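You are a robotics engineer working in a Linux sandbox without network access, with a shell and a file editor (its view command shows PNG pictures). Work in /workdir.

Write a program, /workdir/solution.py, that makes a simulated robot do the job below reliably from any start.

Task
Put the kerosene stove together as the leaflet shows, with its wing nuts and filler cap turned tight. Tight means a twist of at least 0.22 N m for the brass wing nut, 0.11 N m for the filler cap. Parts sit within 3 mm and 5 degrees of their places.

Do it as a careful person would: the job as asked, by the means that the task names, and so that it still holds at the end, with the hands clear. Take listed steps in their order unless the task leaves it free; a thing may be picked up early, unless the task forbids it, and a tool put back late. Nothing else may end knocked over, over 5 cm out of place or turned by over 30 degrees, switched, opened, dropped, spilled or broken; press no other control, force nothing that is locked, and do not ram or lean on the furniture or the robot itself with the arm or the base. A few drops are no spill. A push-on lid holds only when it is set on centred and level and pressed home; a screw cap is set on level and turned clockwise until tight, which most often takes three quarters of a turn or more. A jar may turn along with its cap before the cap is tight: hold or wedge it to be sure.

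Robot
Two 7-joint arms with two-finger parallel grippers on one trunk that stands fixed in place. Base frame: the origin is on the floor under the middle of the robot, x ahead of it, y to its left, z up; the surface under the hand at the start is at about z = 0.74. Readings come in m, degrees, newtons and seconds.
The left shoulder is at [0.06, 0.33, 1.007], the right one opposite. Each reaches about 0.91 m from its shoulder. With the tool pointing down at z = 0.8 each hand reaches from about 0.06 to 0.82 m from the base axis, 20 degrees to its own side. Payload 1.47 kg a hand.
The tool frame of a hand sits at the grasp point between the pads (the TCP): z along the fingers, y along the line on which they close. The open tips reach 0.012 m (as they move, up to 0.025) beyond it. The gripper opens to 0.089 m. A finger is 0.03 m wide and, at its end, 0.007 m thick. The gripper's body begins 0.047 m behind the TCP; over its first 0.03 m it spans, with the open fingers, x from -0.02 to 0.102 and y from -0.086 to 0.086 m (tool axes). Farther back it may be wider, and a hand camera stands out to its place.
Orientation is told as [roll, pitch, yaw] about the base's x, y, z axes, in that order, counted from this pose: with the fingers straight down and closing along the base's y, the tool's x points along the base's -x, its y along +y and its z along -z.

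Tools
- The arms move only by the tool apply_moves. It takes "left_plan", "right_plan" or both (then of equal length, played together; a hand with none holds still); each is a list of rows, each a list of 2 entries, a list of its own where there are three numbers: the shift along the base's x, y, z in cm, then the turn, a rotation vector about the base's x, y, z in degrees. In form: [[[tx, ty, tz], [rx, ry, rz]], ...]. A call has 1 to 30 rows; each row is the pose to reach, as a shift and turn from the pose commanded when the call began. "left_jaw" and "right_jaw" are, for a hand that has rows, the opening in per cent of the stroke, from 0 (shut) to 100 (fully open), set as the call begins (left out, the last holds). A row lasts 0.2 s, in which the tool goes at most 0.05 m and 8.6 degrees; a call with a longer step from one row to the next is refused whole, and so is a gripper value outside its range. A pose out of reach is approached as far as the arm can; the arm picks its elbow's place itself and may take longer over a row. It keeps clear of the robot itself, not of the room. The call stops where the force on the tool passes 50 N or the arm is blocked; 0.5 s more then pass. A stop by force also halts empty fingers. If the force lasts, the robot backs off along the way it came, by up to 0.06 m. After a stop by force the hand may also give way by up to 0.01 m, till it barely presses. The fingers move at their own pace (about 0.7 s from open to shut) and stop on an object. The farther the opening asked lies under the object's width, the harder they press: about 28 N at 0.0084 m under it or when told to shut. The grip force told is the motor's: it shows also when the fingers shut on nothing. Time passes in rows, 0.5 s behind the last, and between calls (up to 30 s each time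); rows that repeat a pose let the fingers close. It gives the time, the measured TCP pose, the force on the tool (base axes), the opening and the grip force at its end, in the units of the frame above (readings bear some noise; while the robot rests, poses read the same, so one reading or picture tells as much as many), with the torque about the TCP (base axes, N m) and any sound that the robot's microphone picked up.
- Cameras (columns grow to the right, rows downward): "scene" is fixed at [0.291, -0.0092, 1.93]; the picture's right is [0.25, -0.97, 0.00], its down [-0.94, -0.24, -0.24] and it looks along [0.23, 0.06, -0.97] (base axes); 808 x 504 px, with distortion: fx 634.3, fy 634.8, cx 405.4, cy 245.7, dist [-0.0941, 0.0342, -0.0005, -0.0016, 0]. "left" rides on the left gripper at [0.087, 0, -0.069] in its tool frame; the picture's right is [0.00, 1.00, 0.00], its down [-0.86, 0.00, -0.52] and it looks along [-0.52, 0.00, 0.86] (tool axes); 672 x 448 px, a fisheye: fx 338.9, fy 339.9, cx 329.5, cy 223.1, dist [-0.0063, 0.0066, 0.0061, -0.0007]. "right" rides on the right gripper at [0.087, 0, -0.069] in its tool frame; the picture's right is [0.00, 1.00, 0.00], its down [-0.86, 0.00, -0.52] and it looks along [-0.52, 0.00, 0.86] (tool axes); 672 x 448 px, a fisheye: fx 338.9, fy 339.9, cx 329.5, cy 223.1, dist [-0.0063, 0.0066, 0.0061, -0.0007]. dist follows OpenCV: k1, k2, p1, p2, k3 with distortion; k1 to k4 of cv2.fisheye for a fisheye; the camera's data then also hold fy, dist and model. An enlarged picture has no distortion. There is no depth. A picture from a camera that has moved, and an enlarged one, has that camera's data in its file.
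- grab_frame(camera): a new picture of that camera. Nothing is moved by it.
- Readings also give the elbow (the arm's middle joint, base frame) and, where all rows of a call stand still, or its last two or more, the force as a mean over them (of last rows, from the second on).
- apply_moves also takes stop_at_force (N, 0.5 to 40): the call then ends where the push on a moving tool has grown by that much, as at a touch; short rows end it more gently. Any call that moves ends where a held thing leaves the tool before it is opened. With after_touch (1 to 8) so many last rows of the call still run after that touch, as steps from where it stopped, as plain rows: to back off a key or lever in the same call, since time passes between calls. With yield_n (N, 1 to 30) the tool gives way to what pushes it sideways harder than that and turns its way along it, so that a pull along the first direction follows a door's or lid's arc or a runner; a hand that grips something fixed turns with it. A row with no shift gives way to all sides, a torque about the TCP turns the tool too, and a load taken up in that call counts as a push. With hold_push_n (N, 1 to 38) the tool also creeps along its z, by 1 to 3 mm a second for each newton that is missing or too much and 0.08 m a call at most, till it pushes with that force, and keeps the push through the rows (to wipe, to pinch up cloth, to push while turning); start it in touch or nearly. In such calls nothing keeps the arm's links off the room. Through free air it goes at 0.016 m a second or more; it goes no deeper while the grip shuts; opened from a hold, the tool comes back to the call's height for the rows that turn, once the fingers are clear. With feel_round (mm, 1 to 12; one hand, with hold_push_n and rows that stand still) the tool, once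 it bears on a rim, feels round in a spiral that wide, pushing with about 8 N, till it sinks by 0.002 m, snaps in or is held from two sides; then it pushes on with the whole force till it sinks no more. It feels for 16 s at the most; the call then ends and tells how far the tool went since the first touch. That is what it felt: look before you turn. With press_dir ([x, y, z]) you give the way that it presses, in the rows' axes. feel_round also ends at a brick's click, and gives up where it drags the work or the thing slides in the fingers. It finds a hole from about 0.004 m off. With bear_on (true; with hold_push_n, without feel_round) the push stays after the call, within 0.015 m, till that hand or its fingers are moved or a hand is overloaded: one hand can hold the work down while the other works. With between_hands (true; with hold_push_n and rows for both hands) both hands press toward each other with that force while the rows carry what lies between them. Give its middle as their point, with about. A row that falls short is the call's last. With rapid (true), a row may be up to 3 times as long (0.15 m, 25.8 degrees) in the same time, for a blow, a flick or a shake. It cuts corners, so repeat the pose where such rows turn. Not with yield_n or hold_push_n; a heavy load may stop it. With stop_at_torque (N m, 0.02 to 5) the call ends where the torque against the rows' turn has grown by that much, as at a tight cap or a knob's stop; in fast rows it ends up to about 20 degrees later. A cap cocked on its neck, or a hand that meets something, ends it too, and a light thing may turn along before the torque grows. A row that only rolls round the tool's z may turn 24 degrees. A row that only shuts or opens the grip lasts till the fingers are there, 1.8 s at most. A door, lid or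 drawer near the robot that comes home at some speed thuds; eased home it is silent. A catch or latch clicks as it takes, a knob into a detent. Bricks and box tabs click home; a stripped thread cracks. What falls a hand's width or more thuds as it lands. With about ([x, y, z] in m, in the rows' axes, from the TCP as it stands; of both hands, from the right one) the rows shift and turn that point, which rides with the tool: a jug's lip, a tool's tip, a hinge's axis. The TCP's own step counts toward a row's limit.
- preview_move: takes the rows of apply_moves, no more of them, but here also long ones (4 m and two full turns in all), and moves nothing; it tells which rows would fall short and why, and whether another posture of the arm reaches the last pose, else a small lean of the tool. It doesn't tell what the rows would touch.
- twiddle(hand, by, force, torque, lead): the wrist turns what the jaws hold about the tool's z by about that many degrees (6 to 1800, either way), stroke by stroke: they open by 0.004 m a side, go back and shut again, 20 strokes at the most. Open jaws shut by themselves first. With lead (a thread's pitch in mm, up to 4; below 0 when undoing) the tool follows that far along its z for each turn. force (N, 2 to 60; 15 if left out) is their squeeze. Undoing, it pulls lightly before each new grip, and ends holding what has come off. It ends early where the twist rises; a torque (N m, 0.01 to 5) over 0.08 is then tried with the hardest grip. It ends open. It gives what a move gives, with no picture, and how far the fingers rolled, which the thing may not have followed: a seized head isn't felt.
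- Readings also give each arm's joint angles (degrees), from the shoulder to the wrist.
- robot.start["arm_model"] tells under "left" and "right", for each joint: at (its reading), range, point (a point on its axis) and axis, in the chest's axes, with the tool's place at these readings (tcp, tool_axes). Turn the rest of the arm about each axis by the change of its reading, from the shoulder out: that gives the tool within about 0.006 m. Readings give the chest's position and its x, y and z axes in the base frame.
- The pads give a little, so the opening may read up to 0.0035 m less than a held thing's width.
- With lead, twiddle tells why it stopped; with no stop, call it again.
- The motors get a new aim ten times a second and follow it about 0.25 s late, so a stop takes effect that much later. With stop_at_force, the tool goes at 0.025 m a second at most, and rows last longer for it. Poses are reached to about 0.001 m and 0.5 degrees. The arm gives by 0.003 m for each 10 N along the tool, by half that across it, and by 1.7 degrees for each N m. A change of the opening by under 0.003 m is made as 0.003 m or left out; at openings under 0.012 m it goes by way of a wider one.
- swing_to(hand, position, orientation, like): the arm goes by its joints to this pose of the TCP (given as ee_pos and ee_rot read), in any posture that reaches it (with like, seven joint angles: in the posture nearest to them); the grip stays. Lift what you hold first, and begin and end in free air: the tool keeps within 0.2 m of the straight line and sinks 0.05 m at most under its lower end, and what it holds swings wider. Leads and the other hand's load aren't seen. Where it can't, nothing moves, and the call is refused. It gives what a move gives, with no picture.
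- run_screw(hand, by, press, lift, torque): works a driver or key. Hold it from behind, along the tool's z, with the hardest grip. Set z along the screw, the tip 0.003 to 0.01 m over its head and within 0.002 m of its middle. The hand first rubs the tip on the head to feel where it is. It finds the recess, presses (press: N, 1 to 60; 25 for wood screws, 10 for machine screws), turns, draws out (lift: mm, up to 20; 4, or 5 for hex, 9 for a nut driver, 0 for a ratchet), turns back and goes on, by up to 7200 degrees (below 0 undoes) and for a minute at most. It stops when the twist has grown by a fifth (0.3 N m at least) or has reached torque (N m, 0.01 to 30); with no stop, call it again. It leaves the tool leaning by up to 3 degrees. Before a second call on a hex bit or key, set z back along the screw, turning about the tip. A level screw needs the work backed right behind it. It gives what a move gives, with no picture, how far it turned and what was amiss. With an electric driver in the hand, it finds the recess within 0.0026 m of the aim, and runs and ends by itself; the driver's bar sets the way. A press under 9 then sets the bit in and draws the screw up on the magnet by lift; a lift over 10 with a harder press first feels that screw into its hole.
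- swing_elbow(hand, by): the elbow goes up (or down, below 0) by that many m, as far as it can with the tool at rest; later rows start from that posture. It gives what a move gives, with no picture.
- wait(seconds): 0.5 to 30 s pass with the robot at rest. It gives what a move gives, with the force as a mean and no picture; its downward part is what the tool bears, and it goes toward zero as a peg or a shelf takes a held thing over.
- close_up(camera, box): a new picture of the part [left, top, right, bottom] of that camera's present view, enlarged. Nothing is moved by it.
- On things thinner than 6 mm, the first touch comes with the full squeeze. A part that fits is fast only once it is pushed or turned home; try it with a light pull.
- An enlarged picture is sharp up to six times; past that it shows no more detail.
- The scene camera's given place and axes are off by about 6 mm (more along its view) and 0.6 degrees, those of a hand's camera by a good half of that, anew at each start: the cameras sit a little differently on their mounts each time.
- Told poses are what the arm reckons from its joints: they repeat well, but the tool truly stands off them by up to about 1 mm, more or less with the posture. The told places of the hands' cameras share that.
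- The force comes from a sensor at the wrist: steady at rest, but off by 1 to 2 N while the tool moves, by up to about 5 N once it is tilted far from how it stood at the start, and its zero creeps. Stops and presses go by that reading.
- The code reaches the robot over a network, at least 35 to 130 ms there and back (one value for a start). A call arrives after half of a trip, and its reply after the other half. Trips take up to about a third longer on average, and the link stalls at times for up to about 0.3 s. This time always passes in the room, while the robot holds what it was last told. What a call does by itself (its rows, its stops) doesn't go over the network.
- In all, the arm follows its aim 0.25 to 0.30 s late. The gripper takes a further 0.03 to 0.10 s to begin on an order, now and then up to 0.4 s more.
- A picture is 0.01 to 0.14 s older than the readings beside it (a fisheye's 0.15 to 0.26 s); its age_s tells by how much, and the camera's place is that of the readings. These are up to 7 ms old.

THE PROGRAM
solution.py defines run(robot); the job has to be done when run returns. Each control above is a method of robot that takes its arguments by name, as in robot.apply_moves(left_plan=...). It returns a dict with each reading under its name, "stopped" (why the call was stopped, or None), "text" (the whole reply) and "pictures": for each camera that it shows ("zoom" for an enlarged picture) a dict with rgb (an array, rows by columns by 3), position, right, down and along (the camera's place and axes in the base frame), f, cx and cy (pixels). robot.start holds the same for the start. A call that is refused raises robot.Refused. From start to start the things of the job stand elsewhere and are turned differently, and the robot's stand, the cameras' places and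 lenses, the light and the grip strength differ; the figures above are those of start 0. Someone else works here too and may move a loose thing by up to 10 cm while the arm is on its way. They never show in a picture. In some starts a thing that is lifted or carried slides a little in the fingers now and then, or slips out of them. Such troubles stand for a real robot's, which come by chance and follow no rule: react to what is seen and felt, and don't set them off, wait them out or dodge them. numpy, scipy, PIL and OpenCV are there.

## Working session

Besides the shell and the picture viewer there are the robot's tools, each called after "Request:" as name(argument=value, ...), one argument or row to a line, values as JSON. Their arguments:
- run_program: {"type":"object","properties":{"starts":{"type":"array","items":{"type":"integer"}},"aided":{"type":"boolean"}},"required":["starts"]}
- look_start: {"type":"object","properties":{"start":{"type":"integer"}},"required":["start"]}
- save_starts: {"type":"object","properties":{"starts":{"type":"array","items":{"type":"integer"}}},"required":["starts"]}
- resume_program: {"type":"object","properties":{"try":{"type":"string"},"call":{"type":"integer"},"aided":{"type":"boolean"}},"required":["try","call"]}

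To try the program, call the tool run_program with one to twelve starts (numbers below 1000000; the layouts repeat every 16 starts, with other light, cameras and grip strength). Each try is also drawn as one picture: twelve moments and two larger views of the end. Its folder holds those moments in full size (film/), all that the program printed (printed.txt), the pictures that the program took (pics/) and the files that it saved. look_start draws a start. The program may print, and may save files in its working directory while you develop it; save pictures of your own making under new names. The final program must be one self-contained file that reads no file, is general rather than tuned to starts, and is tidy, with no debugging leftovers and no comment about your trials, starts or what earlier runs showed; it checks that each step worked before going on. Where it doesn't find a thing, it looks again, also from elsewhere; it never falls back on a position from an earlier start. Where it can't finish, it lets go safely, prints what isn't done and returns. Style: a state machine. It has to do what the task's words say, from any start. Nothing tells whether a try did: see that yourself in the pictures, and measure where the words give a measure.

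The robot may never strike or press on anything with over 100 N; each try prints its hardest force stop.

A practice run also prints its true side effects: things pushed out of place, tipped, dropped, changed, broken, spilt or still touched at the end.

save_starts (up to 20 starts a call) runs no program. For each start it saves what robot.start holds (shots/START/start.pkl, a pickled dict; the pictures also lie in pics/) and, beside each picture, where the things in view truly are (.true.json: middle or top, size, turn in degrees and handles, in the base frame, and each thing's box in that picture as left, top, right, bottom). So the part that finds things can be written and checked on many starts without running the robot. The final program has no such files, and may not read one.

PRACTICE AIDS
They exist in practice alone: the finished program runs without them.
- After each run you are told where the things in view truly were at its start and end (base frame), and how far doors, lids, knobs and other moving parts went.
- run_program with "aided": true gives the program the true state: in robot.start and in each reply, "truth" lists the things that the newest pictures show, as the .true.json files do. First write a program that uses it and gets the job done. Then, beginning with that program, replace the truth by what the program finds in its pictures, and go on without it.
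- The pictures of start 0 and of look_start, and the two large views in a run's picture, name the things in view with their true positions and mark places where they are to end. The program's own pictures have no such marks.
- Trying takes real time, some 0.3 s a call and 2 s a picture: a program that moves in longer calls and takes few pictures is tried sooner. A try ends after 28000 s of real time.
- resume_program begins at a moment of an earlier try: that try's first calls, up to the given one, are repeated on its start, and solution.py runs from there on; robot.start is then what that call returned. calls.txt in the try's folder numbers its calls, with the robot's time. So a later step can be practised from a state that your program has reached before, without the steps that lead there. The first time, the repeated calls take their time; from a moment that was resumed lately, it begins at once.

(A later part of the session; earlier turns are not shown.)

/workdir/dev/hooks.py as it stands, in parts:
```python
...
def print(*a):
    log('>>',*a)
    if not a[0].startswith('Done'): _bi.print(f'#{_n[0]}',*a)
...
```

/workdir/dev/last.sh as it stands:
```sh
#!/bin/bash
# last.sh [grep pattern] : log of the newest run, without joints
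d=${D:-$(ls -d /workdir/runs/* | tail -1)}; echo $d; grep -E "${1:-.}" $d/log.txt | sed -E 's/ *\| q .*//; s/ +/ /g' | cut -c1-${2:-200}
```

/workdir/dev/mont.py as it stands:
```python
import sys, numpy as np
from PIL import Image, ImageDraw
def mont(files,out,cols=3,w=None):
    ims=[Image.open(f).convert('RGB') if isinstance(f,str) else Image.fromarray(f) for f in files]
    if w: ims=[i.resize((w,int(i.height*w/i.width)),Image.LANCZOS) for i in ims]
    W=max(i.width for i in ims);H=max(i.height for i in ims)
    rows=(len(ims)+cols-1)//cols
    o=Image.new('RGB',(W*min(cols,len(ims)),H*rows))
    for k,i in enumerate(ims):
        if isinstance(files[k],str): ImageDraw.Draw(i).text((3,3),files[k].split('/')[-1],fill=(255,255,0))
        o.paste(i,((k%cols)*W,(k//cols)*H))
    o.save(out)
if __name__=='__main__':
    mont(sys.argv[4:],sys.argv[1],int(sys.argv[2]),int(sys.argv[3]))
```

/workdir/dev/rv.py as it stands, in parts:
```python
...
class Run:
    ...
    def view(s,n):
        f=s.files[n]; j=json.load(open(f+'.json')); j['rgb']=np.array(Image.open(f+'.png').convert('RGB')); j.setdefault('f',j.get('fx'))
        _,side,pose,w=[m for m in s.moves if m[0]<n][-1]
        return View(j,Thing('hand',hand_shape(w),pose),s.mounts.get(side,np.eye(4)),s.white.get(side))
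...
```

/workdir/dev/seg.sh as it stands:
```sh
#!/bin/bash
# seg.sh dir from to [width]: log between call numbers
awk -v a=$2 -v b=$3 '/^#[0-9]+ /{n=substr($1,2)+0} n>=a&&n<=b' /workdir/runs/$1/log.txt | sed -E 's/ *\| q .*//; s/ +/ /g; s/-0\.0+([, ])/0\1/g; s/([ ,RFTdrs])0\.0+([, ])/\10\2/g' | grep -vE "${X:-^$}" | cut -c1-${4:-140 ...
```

View /workdir/v/a.png

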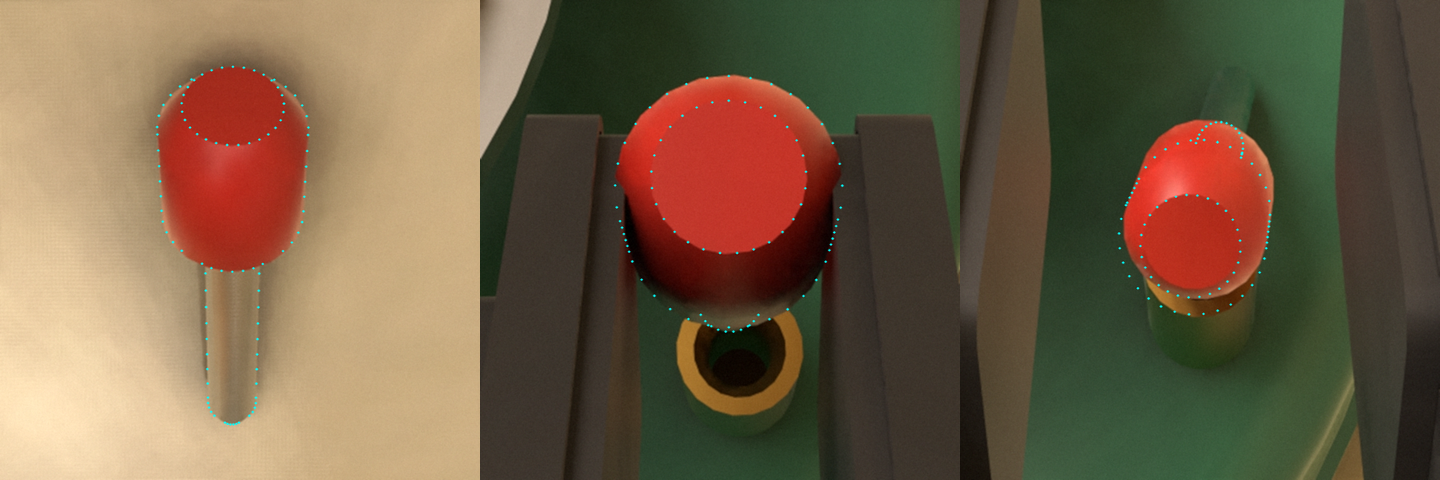

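```bash
cd /workdir && D=runs/028_start0 dev/last.sh 'look_at|release|fit aim|fetch [a-z]+ ?[a-z]* M' 110 | grep -v '^==' | sed -n '30,200p' | sed -E 's/-?0\.0([, ])/0\1/g; s/^ *fit(_on_table)? //' ; X='fit review' dev/seg.sh 028_start0 399 426
```

```text
look_at_tank tank M(0.88,376) d-0.5,0.3,0 r0,0,0 s-0.1
release wick M(0.85,40) d-0.1,0,-0.7 r0.1,0,0 s-0.1
fetch dipstick M(0.72,36) d-0.7,-1.0,0 r0,0,-0.3 s-0.3
aim tank M(0.68,666) d-0.6,0.6,0 r0,0,0.1 s-0.1
look_at_load dipstick M(0.50,17) d0.4,0.2,-0.1 r-0.1,-0.8,-0.1 s0.3
 best_fit look_at_load dipstick M(0.63,29) d-7.6,0.4,-5.3 r-0.2,-13.3,-0.4 s0.1
look_at_tank tank M(0.76,16) d0.7,-1.2,0 r0,0,0 s-0.0
release dipstick M(0.46,16) d-0.4,0.1,0.3 r-0.1,-0.1,0 s0.0
fetch cap M(0.88,57) d-0.5,-0.8,0 r0,0,0 s1.3
aim tank M(0.88,643) d1.5,1.1,0 r0,0,-0.1 s-0.1
look_at_load cap M(0.98,64) d0.5,0,0 r-0.1,1.4,0 s1.1
look_at_tank tank M(0.93,43) d-0.6,-0.4,0 r0,0,0 s-0.0
release cap M(0.81,47) d0.2,-0.3,0.1 r0,-1.8,0 s1.2
look_at_tank tank M(0.83,24) d-0.6,0.3,0 r0,0,0 s-0.0
fetch narrow sleeve M(0.77,115) d-0.8,-0.6,0 r0,0,0 s-0.4
aim tank M(0.81,662) d0,0.4,0 r0,0,-0.1 s-0.3
look_at_load narrow sleeve M(0.87,126) d0.5,0.2,0.3 r0.1,0.1,0 s-0.2
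look_at_tank tank M(0.86,254) d0,-0.6,0 r0,0,0.1 s-0.1
release narrow sleeve M(0.91,134) d0.5,0.4,-0.5 r0.5,0.1,0 s0.2
fetch spreader M(1.00,84) d-1.0,0.3,0 r0,0,0 s0.4
aim tank M(0.84,480) d0.3,2.4,0 r0,0,0.1 s0.0
look_at_load spreader M(0.98,55) d0.1,0.3,0 r0.4,-0.1,0.1 s0.2
look_at_tank tank M(0.94,146) d-0.5,-1.6,0 r0,0,0 s-0.1
release spreader M(0.91,64) d0.1,0.3,-1.1 r0.1,-0.1,0 s0.1
fetch wide sleeve M(0.90,178) d-1.0,-0.2,0 r0,0,0 s0.2
aim tank M(0.84,407) d0.8,0.7,0 r0,0,0 s-0.1
look_at_load wide sleeve M(0.94,166) d-0.2,-0.1,-0.2 r0.1,0.2,0 s0.1
look_at_tank tank M(0.96,260) d0,-0.7,0 r0,0,0 s-0.2
release wide sleeve M(0.95,181) d0.2,-0.1,-0.4 r-0.2,-0.4,0 s0.1
fetch chimney M(0.91,225) d-1.0,-0.9,0 r0,0,0 s-0.3
aim tank M(0.78,298) d-0.1,-0.9,0 r0,0,-0.3 s-0.0
look_at_load chimney M(0.87,193) d0.3,0.7,0.7 r-0.5,0.1,0 s-0.2
look_at_tank tank M(0.74,154) d-1.0,-0.1,0 r0,0,0 s0.1
release chimney M(0.83,194) d0.3,0.3,-0.7 r0,0.1,0 s-0.0
fetch nut M(0.52,88) d0.2,0.4,0 r0,0,-0.3 s0.1
look_at_load nut M(0.59,86) d-0.3,-0.3,-0.1 r-1.6,-0.2,0.5 s-0.4
fetch nut M(0.86,146) d-0.7,-0.7,0 r0,0,0.7 s2.5
look_at_load nut M(0.95,139) d-0.4,0,-0.5 r-0.1,-1.0,-0.1 s2.8
fetch plate M(0.81,376) d-1.8,-0.4,0 r0,0,-0.1 s0.2
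fetch plate M(0.76,355) d-0.6,-0.4,0 r0,0,-0.1 s-0.0
aim tank M(0.55,44) d-0.7,0.5,0 r0,0,-0.1 s-0.0
look_at_load plate M(0.75,232) d0.2,-0.2,0 r0.2,-0.2,-0.1 s-0.1
look_at_tank tank M(0.55,35) d0.5,0.6,0 r0,0,0 s-0.0
release plate M(0.73,309) d0.3,0,-0.5 r-0.2,-0.1,0.1 s-0.0
fetch nut M(0.86,146) d0.4,-1.2,0 r0,0,0.1 s1.5
aim tank M(0.64,60) d0.9,-0.4,0 r0,0,0.3 s0.1
look_at_load nut M(0.89,147) d0.3,-0.1,0.1 r0.3,-1.3,0.1 s1.5
look_at_tank tank M(0.97,33) d0.2,-0.8,0 r0,0,0 s-0.0
release nut M(0.95,154) d0.2,0.2,1.2 r-0.4,1.1,0.2 s1.6
look_at_tank tank M(0.91,20) d-0.1,-0.1,0 r0,0,0 s-0.0
fetch nut M(0.39,66) d0.3,1.3,0 r0,0,-1.0 s-0.5
fetch nut M(0.84,142) d-0.8,0.6,0 r0,0,1.5 s1.3
aim tank M(0.50,52) d1.0,1.0,0 r0,0,0.5 s0.2
look_at_load nut M(0.92,149) d0.1,0.1,-0.1 r0.4,-1.0,-0.2 s1.7
look_at_tank tank M(1.00,34) d-0.9,-0.1,0 r0,0,0 s-0.0
release nut M(0.96,155) d0.3,-0.2,1.0 r0.8,1.1,-0.2 s1.9
look_at_tank tank M(1.00,22) d0.2,0.1,0 r0,0,0 s-0.0
fetch nut M(0.89,148) d-0.9,-0.7,0 r0,0,0.6 s1.4
aim tank M(0.63,92) d-0.4,-1.4,0 r0,0,-0.6 s0.0
look_at_load nut M(0.96,151) d0.1,-0.3,0.1 r0.6,-0.9,0.1 s1.3
look_at_tank tank M(0.68,19) d-0.2,-0.7,0 r0,0,0 s-0.0
release nut M(0.97,155) d-0.3,0.2,1.9 r1.4,0.1,0.9 s0.2
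look_at_tank tank M(1.00,16) d0.4,1.2,0 r0,0,0 s-0.0
look_at_tank tank M(0.15,4) d1.0,-1.2,0 r0,0,0 s0.0
look_at_tank tank M(0.36,10) d0.7,-0.7,0 r0,0,0 s0.0
look_at_tank tank M(0.36,10) d1.1,-1.0,0 r0,0,0 s0.0
look_at_tank tank M(0.18,5) d1.0,-0.6,0 r0,0,0 s0.0
look_at_tank tank M(0.11,3) d0.1,-1.2,0 r0,0,0 s0.0
look_at_tank tank M(0.27,7) d1.4,-1.4,0 r0,0,0 s0.0
look_at_tank tank M(0.29,8) d0.9,-1.1,0 r0,0,0 s0.0
#399 t672 r21 P346.2,-445.3,1159.4 R-0.4,0.2,157.8 F0.2,0.1,-0.4 T0.01,0.03,0.01 w22.4/0
#400 t678 l22 jaw=73 P654.9,509.5,856.8 R-1.3,0.2,101.9 F0,0.7,-0.2 T-0.09,-0.02,-0.01 w65.3/0
 fit_on_table fetch plate M(0.81,376) d-1.8,-0.4,0 r0,0,-0.1 s0.2
== pick plate real 1545
#403 t679 l1 P652.9,508.9,857.4 R-1.4,0.1,101.3 F0.3,0.7,-0.3 T-0.08,0.03,0 w65.3/0
#404 t680 l1 P652.9,508.9,857.3 R-1.4,0.1,101.4 F0.2,0.7,-0.2 T-0.09,0.02,-0.01 w65.3/0
#405 t680 l1 P652.9,510.2,857.5 R-1.4,0.1,101.4 F0.2,0.7,-0.1 T-0.08,0.03,-0.01 w65.3/0
#406 t681 l1 P651.5,509.8,857.3 R-1.4,0.1,101.3 F0.2,0.7,0 T-0.09,0.02,0 w65.3/0
#407 t686 l20 force=4 P651.9,509.4,760.6 R-1.3,0.1,101.4 F0.1,0.7,0.6 T-0.08,0.04,0 w65.3/0 the force on the tool chan
#408 t687 l1 P651.8,509.3,762.9 R-1.4,0.1,101.4 F0.2,1.0,-0.6 T-0.13,0.01,0 w65.3/0
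#409 t689 l1 jaw=0 P654.9,509.8,767.9 R-1.6,0,101.3 F2.4,1.1,5.5 T-0.12,0.16,-0.01 w3.5/26
>> Setback: the fingers didn't close on the plate.
== recover plate real 1564
#410 t690 l1 jaw=15.2 P654.7,509.9,768.4 R-1.6,-0.1,101.3 F0.3,1.1,0.6 T-0.06,-0.03,-0.01 w14.1/0
#411 t692 l4 P651.8,509.1,822.9 R-1.6,0,101.3 F-0.1,0.8,-0.5 T-0.10,-0.03,0 w14.1/0
== plan plate real 1573
 errand plate left seat 0 1,-0,-78 -> 1,-0,106 cpu 0
== fetch plate real 1573
#412 t699 l30 jaw=73 P652.6,509.5,896.6 R1.6,0,-78.3 F0.1,0.7,-0.3 T-0.08,0,-0.01 w65.3/0
#413 t700 l2 jaw=73 P651.8,509.4,856.6 R1.6,0,-78.3 F0,0.9,-0.2 T-0.11,-0.02,-0.01 w65.3/0
 search relocate plate [(0.59, '[540.7,487.7,740.0 | 0,0,101.4]')]
== plan plate real 1589
 errand plate left seat 0 2,0,-79 -> 1,-0,106 cpu 0
== fetch plate real 1589
#415 t701 l2 jaw=73 P628.6,505.4,857.1 R1.6,0,-78.3 F0,0.7,-0.5 T-0.09,0,-0.01 w65.3/0
 fit_on_table fetch plate M(0.76,355) d-0.6,-0.4,0 r0,0.0,-0.1 s-0.0
== pick plate real 1593
#418 t703 l1 P627.7,505.1,857.1 R1.6,0,-78.3 F-0.1,0.9,-0.4 T-0.11,-0.02,0 w65.3/0
#419 t708 l20 force=4 P627.9,504.9,760.9 R1.4,0,-78.8 F0.1,0.8,0.4 T-0.08,-0.01,-0.01 w65.3/0 the force on the tool chan
#420 t708 l1 P627.5,504.9,762.7 R1.5,0,-78.8 F-0.1,0.8,-0.4 T-0.11,-0.02,-0.01 w65.3/0
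#421 t710 l1 jaw=0 P627.6,504.8,762.7 R1.5,0,-78.7 F-0.2,0.1,0.6 T-0.09,0.08,0.12 w57.6/28
#422 t712 l7 P628.0,504.8,857.7 R1.4,-0.1,-78.7 F0,0.9,-3.3 T-0.06,-0.24,-0.01 w57.6/28
== aim plate real 1614
#423 t718 l29 P476.7,155.7,998.1 R1.5,-0.4,106.1 F0.1,0.7,-2.9 T-0.15,0.24,0.01 w57.6/28
 fit aim tank M(0.55,44) d-0.7,0.5,0 r0,0,-0.1 s-0.0
#425 t720 l2 P476.7,156.6,994.1 R1.5,-0.4,106.1 F0.1,0.8,-2.9 T-0.17,0.23,0 w57.6/28
 fit look_at_load plate M(0.75,232) d0.2,-0.2,0 r0.2,-0.2,-0.1 s-0.1
 fit look_at_tank tank M(0.55,35) d0.5,0.6,0 r0,0,0.0 s-0.0
== insert plate real 1637
```

```bash
cd /workdir && ls runs/028_start0/o0[3-7]*nut* | xargs -n1 basename | tr '\n' ' '; python dev/mont.py v/a.png 4 350 runs/028_start0/o03*nut* runs/028_start0/o0520* runs/028_start0/o0062_look_at_load* runs/028_start0/o0106_look_at_load* runs/028_start0/o0111*; X='fit review' dev/seg.sh 028_start0 436 470 120
```

```text
o0367_fetch_nut.jpg o0375_look_at_load_nut.jpg o0384_fetch_nut.jpg o0394_look_at_load_nut.jpg o0434_fetch_nut.jpg o0442_look_at_load_nut.jpg o0448_release_nut.jpg o0520_fetch_nut.jpg o0531_fetch_nut.jpg o0542_look_at_load_nut.jpg o0548_release_nut.jpg o0616_fetch_nut.jpg o0624_look_at_load_nut.jpg o0636_release_nut.jpg #436 t736 l19 force=4 P440.7,-41.1,766.4 R0.4,-0.1,179.9 F0.1,0.7,-0.4 T-0.09,0,0.01 w25.9/0
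#437 t737 l1 jaw=0 P440.5,-41.1,767.3 R0.5,-0.1,179.9 F0.2,0.8,1.2 T-0.11,0.03,0 w14.4/28
#438 t739 l7 P440.2,-41.0,861.7 R0.4,-0.1,180.0 F0.2,0.4,-0.7 T-0.06,0.03,-0.01 w14.4/28
== aim nut real 1681
#439 t742 l13 P656.4,207.2,1002.9 R0.7,-0.1,-164.6 F0.3,0.5,-0.6 T-0.06,0.04,0.01 w14.4/28
 fit aim tank M(0.64,60) d0.9,-0.4,0 r0,0,0.3 s0.1
#441 t743 l2 P657.1,206.8,999.9 R0.7,-0.1,-164.6 F0,0.8,-0.6 T-0.10,0,0.00 w14.4/28
 fit look_at_load nut M(0.89,147) d0.3,-0.1,0.1 r0.3,-1.3,0.1 s1.5
 fit look_at_tank tank M(0.97,33) d0.2,-0.8,0 r0,0.0,0 s-0.0
== insert nut real 1694
#443 t744 l2 P655.8,205.4,984.4 R1.1,1.3,-164.3 F-0.2,0.4,-0.5 T-0.05,-0.03,0 w14.4/28
#444 t745 l1 P656.0,205.8,984.5 R1.1,1.4,-164.3 F-0.2,0.6,-0.7 T-0.08,-0.03,0 w14.4/28
#445 t747 l6 force=4 P655.8,206.5,966.4 R1.1,1.4,-164.3 F0,0.8,-0.1 T-0.09,-0.03,0 w14.4/28 the force on the tool chan
== release nut real 1703
#446 t748 l1 jaw=25.3 P655.8,206.6,966.3 R1.1,1.4,-164.3 F-0.1,0.6,-0.4 T-0.08,-0.03,0.01 w22.4/0
#447 t749 l3 P655.8,206.4,999.9 R1.1,1.4,-164.3 F0,0.6,-0.4 T-0.08,-0.02,-0.01 w22.4/0
 fit release nut M(0.95,154) d0.2,0.2,1.2 r-0.4,1.1,0.2 s1.6
== plan nut real 1710
== tighten nut real 1710
#449 t751 l2 jaw=44.9 P656.8,205.7,994.3 R-0.2,-0.3,-164.3 F0.1,0.5,-0.4 T-0.06,0.01,0 w40.3/0
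 fit look_at_tank tank M(0.91,20) d-0.1,-0.1,0 r0,0,0 s-0.0
#451 t752 l1 P656.8,205.7,994.4 R-0.2,-0.3,-164.3 F0.1,0.5,-0.3 T-0.06,0.01,0 w40.3/0
#452 t753 l4 force=4 P657.3,206.0,976.7 R-0.2,-0.3,-164.3 F0,0.9,-0.2 T-0.12,0,0.00 w40.3/0
#453 t754 l1 jaw=8.99 P657.3,205.9,976.7 R-0.2,-0.3,-164.3 F0,0.9,-0.2 T-0.12,0,0.00 w8.3/0
#454 t756 l2 force=3 P657.2,205.9,972.8 R-0.2,-0.3,-164.3 F-0.1,0.9,0.2 T-0.10,0.02,-0.01 w8.3/0 the force on the tool c
#455 t758 l9 torque=0.1 P656.5,206.3,974.4 R0.1,0,58.5 F0.1,1.0,1.8 T-0.10,0.01,-0.02 w3.5/9
#456 t759 l1 jaw=44.9 P656.6,206.4,973.5 R0.1,0,58.5 F-0.1,0.6,-0.5 T-0.06,-0.02,-0.01 w40.0/0
#457 t762 l11 P656.0,205.6,975.6 R0.3,-0.1,-112.3 F0.2,0.7,-0.6 T-0.09,0.02,-0.01 w40.0/0
#458 t764 l1 jaw=8.99 P655.9,205.7,975.6 R0.2,-0.1,-112.4 F-0.5,0.8,-0.3 T-0.09,0.03,-0.02 w8.0/0
#459 t766 l11 torque=0.1 P656.2,205.6,973.0 R0.1,-0.1,58.6 F-0.3,1.0,-0.6 T-0.08,0.02,0.02 w8.3/1
#460 t768 l1 jaw=44.9 P656.2,205.7,973.0 R0.1,-0.1,58.6 F-0.1,0.7,-0.2 T-0.08,-0.02,-0.01 w40.3/0
#461 t770 l11 P655.9,205.6,974.7 R0.3,-0.1,-112.7 F0.1,0.8,-0.7 T-0.10,0.01,0 w40.3/0
#462 t772 l1 jaw=8.99 P656.0,205.5,974.7 R0.3,-0.1,-112.7 F0,0.8,-0.7 T-0.11,0,0.00 w8.3/0
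#463 t775 l11 torque=0.1 P656.3,205.8,972.7 R0.2,0,58.4 F-0.2,0.7,-0.4 T-0.05,0.02,0.02 w8.3/1
#464 t777 l1 jaw=44.9 P656.3,205.8,972.7 R0.2,0,58.5 F0.1,0.4,-0.4 T-0.05,0.01,-0.01 w40.3/0
#465 t780 l11 P655.8,205.9,974.4 R0.2,0,-112.3 F0,0.8,-0.3 T-0.12,-0.01,0 w40.3/0
#466 t780 l1 jaw=8.99 P655.7,205.9,974.6 R0.2,0,-112.4 F-0.1,0.8,-0.5 T-0.10,-0.01,0 w8.3/0
#467 t785 l11 torque=0.1 P656.1,205.9,972.0 R0.2,0.1,58.5 F0,0.6,-0.4 T-0.08,0,0.00 w8.0/0
#468 t786 l1 jaw=44.9 P656.1,205.9,972.0 R0.2,0.1,58.5 F0.1,0.6,-0.4 T-0.08,0,-0.01 w40.0/0
#469 t789 l11 P656.4,205.5,974.2 R0.4,0,-112.3 F0,0.6,-0.6 T-0.07,-0.01,-0.01 w40.0/0
#470 t790 l1 jaw=8.99 P656.5,205.6,974.2 R0.4,0,-112.4 F-0.1,0.7,-0.6 T-0.07,-0.02,-0.01 w8.0/0
```

View /workdir/v/a.png

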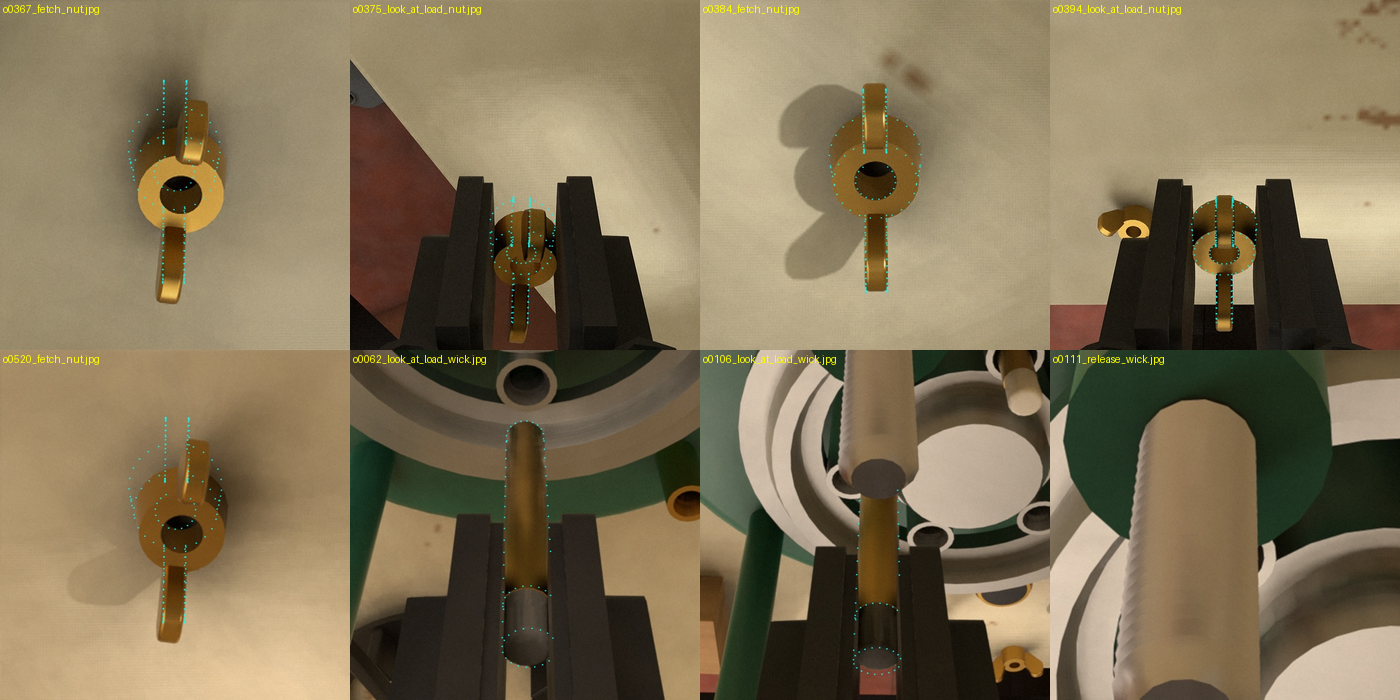

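```bash
cd /workdir && X='fit review|jaw=' dev/seg.sh 028_start0 484 517 115; echo ....; X='fit review|jaw=' dev/seg.sh 028_start0 590 613 115;  echo ....; X='fit review' dev/seg.sh 028_start0 636 650 115; echo ...; X='fit review|jaw=' dev/seg.sh 028_start0 690 723 135
```

```text
#484 t822 l11 torque=0.1 P655.9,205.5,970.2 R-0.1,0,58.2 F0.8,0.9,-0.2 T-0.09,-0.03,0.02 w7.0/1
#486 t826 l11 P655.9,206.0,972.4 R-0.1,0.2,-112.7 F-0.1,1.2,-0.4 T-0.16,-0.02,0 w40.3/0
#488 t829 l2 force=3 P656.5,206.0,968.9 R-0.1,0.2,-112.8 F-0.1,0.9,0.1 T-0.10,0,0.00 w8.3/0 the force on the tool c
#489 t832 l11 torque=0.1 P656.3,205.8,969.9 R-0.1,-0.3,58.0 F0.7,1.0,-0.4 T-0.09,-0.03,0.02 w8.0/1
#491 t836 l11 P656.2,206.5,971.5 R0,-0.3,-112.7 F0.3,1.0,-0.6 T-0.12,0.05,-0.01 w40.0/0
#493 t838 l2 force=3 P656.4,206.6,968.5 R0,-0.3,-112.8 F-0.1,0.6,-0.1 T-0.08,0.01,0 w8.0/0 the force on the tool ch
#494 t841 l11 torque=0.1 P655.8,205.3,969.0 R-0.1,0.2,58.4 F-0.4,1.3,-0.4 T-0.07,0.02,0.02 w8.3/1
#496 t845 l11 P656.2,205.2,971.1 R0.2,0.2,-112.7 F0.2,1.0,-0.4 T-0.13,0.04,0 w40.3/0
#498 t848 l2 force=3 P656.4,205.5,968.0 R0.2,0.2,-112.7 F-0.3,0.9,0.2 T-0.11,-0.01,0 w9.0/0 the force on the tool c
#499 t854 l20 torque=0.1 P655.9,205.6,968.2 R-0.3,-0.3,58.4 F-0.4,1.0,-0.4 T-0.08,0.02,0.01 w5.8/9
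#501 t858 l11 P655.9,205.1,970.5 R-0.4,-0.1,-112.6 F0,0.7,-0.5 T-0.08,0.01,-0.01 w40.0/0
#503 t860 l2 force=3 P656.3,205.3,967.4 R-0.4,-0.1,-112.7 F0,0.8,0.3 T-0.08,0.04,0 w8.0/0 the force on the tool cha
#504 t865 l20 torque=0.1 P656.3,206.3,968.1 R0,-0.1,58.2 F0.1,0.9,-0.4 T-0.09,0.01,0.02 w8.3/1
#506 t869 l11 P656.5,206.4,970.1 R0.1,0,-112.6 F0.2,0.6,-0.3 T-0.06,0.03,-0.01 w40.3/0
#508 t871 l2 force=3 P656.5,206.4,966.8 R0,0.0,-112.7 F-0.3,0.7,0.1 T-0.09,-0.01,-0.01 w9.0/0 the force on the tool
#509 t874 l20 torque=0.1 P657.3,206.3,967.9 R-0.1,0,-171.9 F0.3,2.0,-0.2 T-0.07,0,-0.02 w5.8/10 the torque grew by 
#510 t875 l3 P657.0,206.2,967.9 R-0.1,0.3,-175.2 F2.6,1.7,-0.4 T-0.05,-0.04,-0.01 w5.8/10
#511 t876 l3 P657.0,206.2,967.9 R-0.1,0.1,-177.9 F3.4,1.5,-0.6 T-0.10,0.03,0.18 w6.1/10
#512 t878 l3 P656.9,206.2,967.9 R-0.1,0.2,179.5 F2.9,1.3,-0.6 T-0.14,-0.03,0.27 w6.1/10
#513 t879 l3 P656.9,206.2,968.0 R0,0.0,176.6 F3.0,0.8,-0.3 T-0.07,-0.10,0.31 w6.7/10
#514 t880 l3 P656.8,206.2,968.0 R0,0.2,173.4 F3.1,1.4,-0.2 T-0.11,-0.05,0.33 w7.0/12
#515 t882 l3 P656.8,206.2,968.1 R0.1,0,170.6 F0.8,1.4,-0.4 T-0.08,-0.11,0.37 w7.7/12
#517 t884 l3 P656.5,205.7,1007.4 R0.1,0,170.1 F0,0.9,-0.8 T-0.11,-0.01,-0.01 w39.7/0
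>> Done: nut.
== plan nut real 2342
 errand nut left seat 1.5 0,-0,-120 -> -0,0,136 cpu 0
== fetch nut real 2342
....
#591 t1018 l11 P494.9,246.7,971.9 R-0.1,-0.1,-112.0 F-0.1,0.9,-0.6 T-0.11,-0.01,0 w39.7/0
#593 t1023 l11 torque=0.1 P495.2,246.7,969.2 R-0.1,0.3,59.2 F-0.2,0.9,-0.8 T-0.12,-0.01,0.03 w8.0/1
#595 t1027 l11 P495.0,246.7,971.1 R-0.1,0.2,-111.9 F-0.1,0.7,-0.4 T-0.08,-0.01,0 w40.0/0
#597 t1029 l2 force=3 P495.4,246.8,968.2 R-0.1,0.2,-111.9 F-0.1,1.0,0 T-0.12,0,0.00 w7.7/0 the force on the tool ch
#598 t1034 l20 torque=0.1 P494.8,246.9,968.7 R-0.3,-0.1,59.4 F2.4,0.8,-0.7 T-0.10,-0.03,0.03 w8.0/0
#600 t1038 l11 P494.9,247.2,970.5 R-0.1,0,-111.9 F0.1,1.0,-0.5 T-0.13,0.01,-0.02 w40.0/0
#602 t1040 l2 force=3 P494.9,247.1,967.7 R-0.1,0,-112.0 F-0.1,0.6,0 T-0.07,-0.02,-0.02 w8.3/0 the force on the tool
#603 t1045 l20 torque=0.1 P494.8,246.8,968.6 R0,-0.2,59.4 F2.2,0.7,-0.9 T-0.04,-0.07,0.03 w9.0/2
#605 t1049 l11 P494.5,247.3,970.8 R0.2,0.1,-111.6 F0.1,0.6,-0.5 T-0.07,0.02,0 w39.7/0
#607 t1052 l2 force=3 P494.6,247.5,967.0 R0.2,0.1,-111.7 F-0.2,0.6,0 T-0.07,-0.01,0 w7.7/0 the force on the tool ch
#608 t1055 l20 torque=0.1 P495.3,246.4,967.4 R-0.1,0,109.7 F0.5,0.9,-0.7 T-0.10,-0.01,0 w5.8/2 the torque grew by t
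#609 t1057 l3 P495.0,247.0,967.6 R-0.1,0,106.5 F-0.2,0.9,-0.1 T-0.11,-0.03,0 w8.0/0
#610 t1058 l3 P495.0,247.0,967.6 R-0.1,0,103.5 F0.1,0.6,-0.4 T-0.10,0.02,0 w8.3/0
#611 t1060 l3 P494.9,247.2,967.6 R-0.1,0.1,101.1 F-0.3,0.5,-0.8 T-0.07,0,0.48 w9.0/17
#613 t1062 l3 P494.4,247.1,1008.1 R-0.1,0.1,100.6 F0,0.8,-0.4 T-0.10,0,-0.01 w39.7/0
>> Done: nut.
== plan nut real 2951
 errand nut left seat 1.6 -0,-10,105 -> -0,-10,76 cpu 0
== fetch nut real 2951
....
#637 t1097 l26 jaw=44.9 P539.8,85.9,993.7 R0,-0.2,-104.1 F-0.2,0.8,-0.5 T-0.09,-0.02,-0.01 w40.0/0
 fit look_at_tank tank M(1.00,16) d0.4,1.2,0 r0,0,0.0 s-0.0
#639 t1098 l1 P540.6,87.3,994.1 R0,-0.2,-104.1 F-0.2,0.6,-0.6 T-0.06,-0.03,-0.02 w40.0/0
#640 t1099 l1 P539.5,85.7,994.0 R0,-0.2,-104.1 F-0.2,0.5,-0.7 T-0.04,-0.03,-0.01 w40.0/0
#641 t1100 l1 P540.8,86.3,993.8 R0,-0.2,-104.1 F-0.4,0.6,-0.6 T-0.07,-0.07,0 w40.0/0
#642 t1101 l1 P540.7,87.3,994.1 R0,-0.2,-104.1 F-0.3,0.8,-0.6 T-0.09,-0.06,0.01 w40.0/0
#643 t1102 l4 force=4 P540.6,87.2,976.2 R0,-0.2,-104.1 F-0.4,0.4,-0.3 T-0.03,-0.06,0 w40.0/0
#644 t1103 l1 jaw=8.99 P540.6,87.2,976.2 R0,-0.2,-104.1 F-0.3,0.4,-0.3 T-0.04,-0.05,0 w8.3/0
#645 t1104 l2 force=3 P540.7,87.4,972.8 R0,-0.2,-104.1 F-0.2,0.7,0.3 T-0.08,-0.03,-0.01 w8.3/0 the force on the too
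#646 t1107 l11 torque=0.1 P540.4,86.2,973.1 R0,0.0,65.7 F-0.5,0.9,-0.5 T-0.07,-0.03,0.03 w9.0/1
#647 t1108 l1 jaw=44.9 P540.4,86.2,973.1 R0,0.0,65.7 F-0.2,0.6,-0.4 T-0.07,-0.04,0 w39.7/0
#648 t1111 l11 P540.6,86.4,975.2 R0.1,0,-105.1 F-0.2,0.7,-0.3 T-0.08,-0.04,0 w39.7/0
#649 t1112 l1 jaw=8.99 P540.5,86.3,975.2 R0.1,0,-105.1 F-0.3,0.8,-0.3 T-0.10,-0.04,0 w7.0/0
#650 t1116 l11 torque=0.1 P540.5,86.7,972.7 R-0.1,0,64.8 F-0.4,0.7,-0.3 T-0.05,-0.06,0.03 w7.7/1
...
#690 t1198 l11 torque=0.1 P540.2,86.5,968.4 R-0.2,0.2,56.9 F-0.7,0.7,-0.5 T-0.06,-0.06,0.02 w5.8/10
#692 t1203 l11 P540.6,85.9,970.6 R-0.1,0.1,-114.2 F-0.6,0.3,-0.6 T-0.03,-0.09,0 w40.0/0
#694 t1205 l2 force=3 P540.8,85.9,967.8 R-0.1,0.1,-114.3 F-0.7,0.5,-0.1 T-0.03,-0.08,0 w8.0/0 the force on the tool chan
#695 t1210 l20 torque=0.1 P540.8,87.3,968.4 R-0.1,0.1,56.0 F-0.7,0.3,-0.3 T-0.04,-0.09,0.04 w8.3/1
#697 t1214 l11 P540.8,87.7,970.5 R0.1,-0.1,-114.9 F-0.7,0.3,-0.5 T-0.02,-0.12,0 w40.3/0
#699 t1216 l2 force=3 P539.9,87.6,967.2 R0.1,0,-115.0 F-0.5,0.3,0.1 T-0.01,-0.08,0 w9.0/0 the force on the tool chan
#700 t1221 l20 torque=0.1 P540.3,86.2,967.4 R0.1,0.1,58.5 F-0.4,0.3,-0.6 T-0.03,-0.07,0.01 w16.6/1 the torque grew by the amo
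#701 t1222 l3 P540.2,86.0,967.5 R0.2,0.1,55.6 F-2.9,0.4,-0.2 T-0.03,-0.02,0.08 w7.7/2
#703 t1226 l11 P540.8,86.9,970.0 R-0.2,-0.1,-115.5 F-0.6,0.4,-0.6 T-0.04,-0.10,0 w39.0/0
#705 t1228 l2 force=3 P541.0,86.7,966.6 R-0.2,-0.1,-115.6 F-0.4,0.4,0 T-0.04,-0.07,0 w9.0/0 the force on the tool chan
#706 t1232 l20 torque=0.1 P533.1,83.9,967.6 R0.8,-0.8,130.1 F-10.3,0.8,2.7 T-0.08,0.13,-0.11 w9.0/5 the torque grew by the amo
#707 t1233 l3 P540.0,82.3,967.2 R0.6,0.4,126.1 F-2.8,-0.1,0.1 T-0.06,-0.05,-0.04 w8.3/1 the held thing left the to
#708 t1234 l3 P541.8,87.1,967.3 R-0.3,0.1,123.5 F-0.2,0.5,-0.7 T-0.05,-0.04,0 w8.0/0
#709 t1236 l3 P541.6,86.9,967.3 R-0.3,0.1,120.3 F-0.6,0.3,-0.3 T-0.02,-0.09,-0.01 w8.0/0
#710 t1237 l3 P541.6,86.9,967.3 R-0.3,0.1,117.4 F-0.7,0.6,-0.5 T-0.07,-0.11,0 w8.0/0
#711 t1238 l3 P541.6,86.9,967.3 R-0.3,0.1,114.2 F-0.3,0.7,-0.7 T-0.08,-0.05,0 w8.0/0
#712 t1241 l8 torque=0.1 P541.4,87.0,967.4 R-0.3,-0.1,54.8 F-0.6,0.5,-0.8 T-0.04,-0.10,0 w8.0/0
#714 t1244 l11 P539.4,75.6,972.8 R0.8,-0.7,-117.2 F-0.3,-13.4,1.0 T-0.38,-0.13,-0.35 w41.3/3
>> Setback: the hand was stopped while turning back over the nut.
== recover nut real 3600
#716 t1248 l4 P541.5,87.3,1029.2 R-0.4,-0.1,-116.1 F-0.4,0.1,-0.8 T0.01,-0.06,0 w51.2/0
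== plan nut real 3609
== tighten nut real 3609
 fit look_at_tank tank M(0.15,4) d1.0,-1.2,0 r0,0.0,0 s0.0
#719 t1250 l1 P541.1,86.0,987.9 R0,0.2,-116.6 F-0.6,0.2,-0.3 T0,-0.09,-0.01 w40.0/0
#720 t1251 l1 P540.6,87.3,988.0 R0,0.2,-116.6 F-0.6,0.5,-0.5 T-0.04,-0.10,0 w40.0/0
#721 t1252 l1 P540.4,87.1,987.9 R0,0.2,-116.6 F-0.6,0.5,-0.5 T-0.04,-0.10,0 w40.0/0
#722 t1253 l1 P541.0,85.9,987.8 R0,0.2,-116.7 F-0.5,0.8,-0.6 T-0.09,-0.09,0 w40.0/0
#723 t1254 l4 force=4 P541.1,85.4,975.0 R0.1,0.2,-116.6 F-0.9,0.7,0.3 T-0.06,-0.08,0 w40.0/0 the force on the tool chan
>> Setback: the hand met something on its way down to the nut.
== recover nut real 3621
```

```bash
cd /workdir && grep -l twiddle dev/*.py runs/*/calls.txt runs/*/log.txt 2>/dev/null; grep -h twiddle dev/*.py | head; grep -h -A3 twiddle runs/*/printed.txt | cut -c1-400 | head -20; D=runs/028_start0 dev/last.sh 'torque=0.1' 140 | sed -n '11,80p' | awk '{print $1,$3,$6,$7,$8,$9,$10,$11,$12}' | sed -E 's/R[^ ]*,([^ ,]*) /y\1 /; s/T[^ ]*,([^ ,]*) /T\1 /' | paste - - | column -t
```

```text
bash: column: command not found
```

```bash
cd /workdir && D=runs/028_start0 dev/last.sh 'torque=0.1|force=3|Done: nut' 140 | sed -n '12,100p' | awk '{print $1,$3,$5,$6,$7,$8,$9}' | sed -E 's/P[^ ]*,([^ ,]*) /z\1 /; s/R[^ ]*,([^ ,]*) /y\1 /; s/T[^ ]*,([^ ,]*) /T\1 /' | paste - - ; cat dev/e17.py
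```

```text
#454 l2 z972.8 y-164.3 F-0.1,0.9,0.2 T-0.01 w8.3/0	#455 l9 z974.4 y58.5 F0.1,1.0,1.8 T-0.02 w3.5/9
#459 l11 z973.0 y58.6 F-0.3,1.0,-0.6 T0.02 w8.3/1	#463 l11 z972.7 y58.4 F-0.2,0.7,-0.4 T0.02 w8.3/1
#467 l11 z972.0 y58.5 F0.0,0.6,-0.4 T0.00 w8.0/0	#471 l2 z970.9 y-112.4 F0.1,0.9,0.4 T-0.01 w8.0/0
#472 l11 z971.9 y58.2 F1.3,0.2,-0.2 T0.02 w8.3/1	#476 l11 z971.3 y58.0 F0.9,0.2,-0.1 T0.01 w9.0/0
#480 l11 z970.3 y58.2 F0.6,0.3,-0.6 T0.01 w7.7/0	#484 l11 z970.2 y58.2 F0.8,0.9,-0.2 T0.02 w7.0/1
#488 l2 z968.9 y-112.8 F-0.1,0.9,0.1 T0.00 w8.3/0	#489 l11 z969.9 y58.0 F0.7,1.0,-0.4 T0.02 w8.0/1
#493 l2 z968.5 y-112.8 F-0.1,0.6,-0.1 T0.00 w8.0/0	#494 l11 z969.0 y58.4 F-0.4,1.3,-0.4 T0.02 w8.3/1
#498 l2 z968.0 y-112.7 F-0.3,0.9,0.2 T0.00 w9.0/0	#499 l20 z968.2 y58.4 F-0.4,1.0,-0.4 T0.01 w5.8/9
#503 l2 z967.4 y-112.7 F0.0,0.8,0.3 T0.00 w8.0/0	#504 l20 z968.1 y58.2 F0.1,0.9,-0.4 T0.02 w8.3/1
#508 l2 z966.8 y-112.7 F-0.3,0.7,0.1 T-0.01 w9.0/0	#509 l20 z967.9 y-171.9 F0.3,2.0,-0.2 T-0.02 w5.8/10
>> nut.     	#554 l2 z972.9 y136.3 F-0.2,0.6,0.2 T0.00 w9.0/0
#555 l6 z973.3 y59.3 F1.4,0.8,0.1 T0.02 w8.3/1	#559 l11 z973.1 y59.3 F0.5,0.5,-0.6 T0.02 w9.0/1
#563 l11 z972.4 y59.2 F0.2,0.6,-0.6 T0.02 w8.3/1	#567 l11 z971.9 y59.2 F0.5,0.5,-0.7 T0.03 w9.0/1
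#571 l2 z971.1 y-111.8 F-0.1,0.8,0.0 T0.00 w7.7/0	#572 l11 z971.9 y59.2 F0.4,0.2,-0.2 T0.03 w8.0/1
#576 l11 z971.2 y59.2 F0.2,0.5,-0.6 T0.02 w8.3/1	#580 l11 z970.7 y59.4 F0.2,0.5,-0.7 T0.03 w9.0/1
#584 l11 z969.8 y59.4 F0.0,0.7,-0.6 T0.02 w8.3/2	#588 l2 z969.2 y-111.7 F-0.1,0.7,-0.1 T-0.01 w8.3/0
#589 l11 z969.7 y59.1 F-0.3,0.8,-0.3 T0.03 w9.0/1	#593 l11 z969.2 y59.2 F-0.2,0.9,-0.8 T0.03 w8.0/1
#597 l2 z968.2 y-111.9 F-0.1,1.0,0.0 T0.00 w7.7/0	#598 l20 z968.7 y59.4 F2.4,0.8,-0.7 T0.03 w8.0/0
#602 l2 z967.7 y-112.0 F-0.1,0.6,0.0 T-0.02 w8.3/0	#603 l20 z968.6 y59.4 F2.2,0.7,-0.9 T0.03 w9.0/2
#607 l2 z967.0 y-111.7 F-0.2,0.6,0.0 T0.00 w7.7/0	#608 l20 z967.4 y109.7 F0.5,0.9,-0.7 T0.00 w5.8/2
>> nut.     	#645 l2 z972.8 y-104.1 F-0.2,0.7,0.3 T-0.01 w8.3/0
#646 l11 z973.1 y65.7 F-0.5,0.9,-0.5 T0.03 w9.0/1	#650 l11 z972.7 y64.8 F-0.4,0.7,-0.3 T0.03 w7.7/1
#654 l11 z972.5 y63.5 F0.3,-0.8,-0.7 T0.03 w7.7/1	#658 l11 z971.9 y62.6 F-0.8,0.5,-0.3 T0.03 w8.3/2
#662 l2 z970.9 y-108.2 F-0.4,0.7,0.2 T0.01 w9.0/0	#663 l11 z971.4 y61.5 F-0.2,0.5,-0.6 T0.03 w8.3/1
#667 l11 z970.8 y137.6 F-0.6,0.3,-0.1 T-0.07 w5.8/11	#673 l5 z970.8 y61.0 F-0.4,0.9,-0.6 T0.00 w5.8/10
#677 l11 z970.3 y59.8 F-0.5,0.5,-0.3 T0.03 w8.3/1	#681 l11 z969.6 y58.8 F0.2,0.8,-0.4 T0.01 w5.8/9
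#685 l2 z968.9 y-112.3 F-0.3,0.5,-0.2 T0.00 w8.0/0	#686 l11 z969.1 y57.9 F-0.6,0.9,-0.8 T0.03 w8.3/0
#690 l11 z968.4 y56.9 F-0.7,0.7,-0.5 T0.02 w5.8/10	#694 l2 z967.8 y-114.3 F-0.7,0.5,-0.1 T0.00 w8.0/0
#695 l20 z968.4 y56.0 F-0.7,0.3,-0.3 T0.04 w8.3/1	#699 l2 z967.2 y-115.0 F-0.5,0.3,0.1 T0.00 w9.0/0
#700 l20 z967.4 y58.5 F-0.4,0.3,-0.6 T0.01 w16.6/1	#705 l2 z966.6 y-115.6 F-0.4,0.4,0.0 T0.00 w9.0/0
#706 l20 z967.6 y130.1 F-10.3,0.8,2.7 T-0.11 w9.0/5	#712 l8 z967.4 y54.8 F-0.6,0.5,-0.8 T0.00 w8.0/0
def run(robot):
    b=restore('022_start0/above',robot); a=b.arms[0]; B=b.bench; tank=B.tank
    for i in (12,14):
        seat=LEAFLET[i]; th=b.bench.all(seat.kind)[-1]
        e=b.plan(th,seat); log('PLAN',seat.kind,e.arm.side,e.effort,tool_angles(e.thing.pose@e.grip.pose),tool_angles(b.bench.tank.pose@e.goal@e.grip.pose))
        b.fetch(e); b.pick(e); b.aim(e); b.insert(e); b.release(e)
    nut=th; a=e.arm
    home=tank.pose@LEAFLET[14].pose()
    nut.pose=shifted(nut.pose,z=6.5*MM)
    v=a.look(outline_of(nut)); nut.pose,m=fit(nut,[v],B.others(nut),(0.5*MM,0.5*MM,3*MM,1,1,10),reaches=np.r_[4*MM,3*MM,FINE]); log('nut',desc(inverse(home)@nut.pose),m)
    overlay('nut',v,[nut,tank],B.things)
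    heading=bearing(home[:3,3]-a.shoulder); mid=heading+180
    y0=mid+wrap(bearing(nut.pose[:3,0])-mid-90,180)+90
    at=lambda yaw,z: tool_pose(home[:3,3]+(0,0,z*MM+fingertip(0.008)),0,0,yaw)
    B.move(a,at(y0,45),0.02); a.touch(at(y0,22)); a.set_jaws(0.008)
    z=6.5
    for k in range(20):
        a.touch(at(y0,6),3); z=(a.pose[2,3]-at(0,9)[2,3])/MM; log('stroke',k,'height',round(z,1))
        if k==0: shot(a,'slot',0.03)
        rows=[at(y0-t,z+10.5) for t in np.linspace(0,190,17)]
        if a.follow(rows+rows[-1:],stop_at_torque=0.15): break
        a.follow([at(y0-190,z+12.5)]*3+[at(y0-t,z+12.5) for t in np.linspace(190,0,10)[1:]],0.04); a.set_jaws(0.008)
    for k in range(14):
        a.follow([a.aim@frame(yaw=3)]*3)
        if abs(a.reading('wrist_torque')[2])>0.55: break
    shot(a,'tight',0.03)
    a.follow([a.aim@frame(yaw=-8)]*2); a.touch(shifted(a.aim,z=-0.005),3); log('height',(a.pose[2,3]-at(0,9)[2,3])/MM)
    a.set_jaws(0.02); a.go(shifted(a.aim,z=0.05))
    GRIPS['pan ring']=(pinches((49,0,20),9,6,22),BARS)
    seat=LEAFLET[16]; th=B.all('pan ring')[0]
    e=b.plan(th,seat); log('PLAN',seat.kind,e.arm.side,e.effort,tool_angles(e.thing.pose@e.grip.pose),tool_angles(b.bench.tank.pose@e.goal@e.grip.pose))
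    b.fetch(e); b.pick(e); b.aim(e); b.insert(e); shot(e.arm,'in'); b.release(e)
```

```bash
cd /workdir/dev && python - <<'E'
from rv import *
R=Run('028_start0')
print([c for c in R.calls if 50<c<230])
def crop(c):
    v=R.view(c); return v.rgb
mont([crop(c) for c in (54,62,70,204,215,434)],'/workdir/v/a.png',3,480)
E
```

```text
[51, 53, 54, 60, 62, 70, 72, 73, 82, 84, 92, 94, 95, 104, 106, 111, 113, 114, 120, 122, 130, 132, 133, 142, 144, 152, 154, 155, 161, 163, 168, 171, 172, 181, 183, 199, 203, 204, 213, 215, 220, 222]
```

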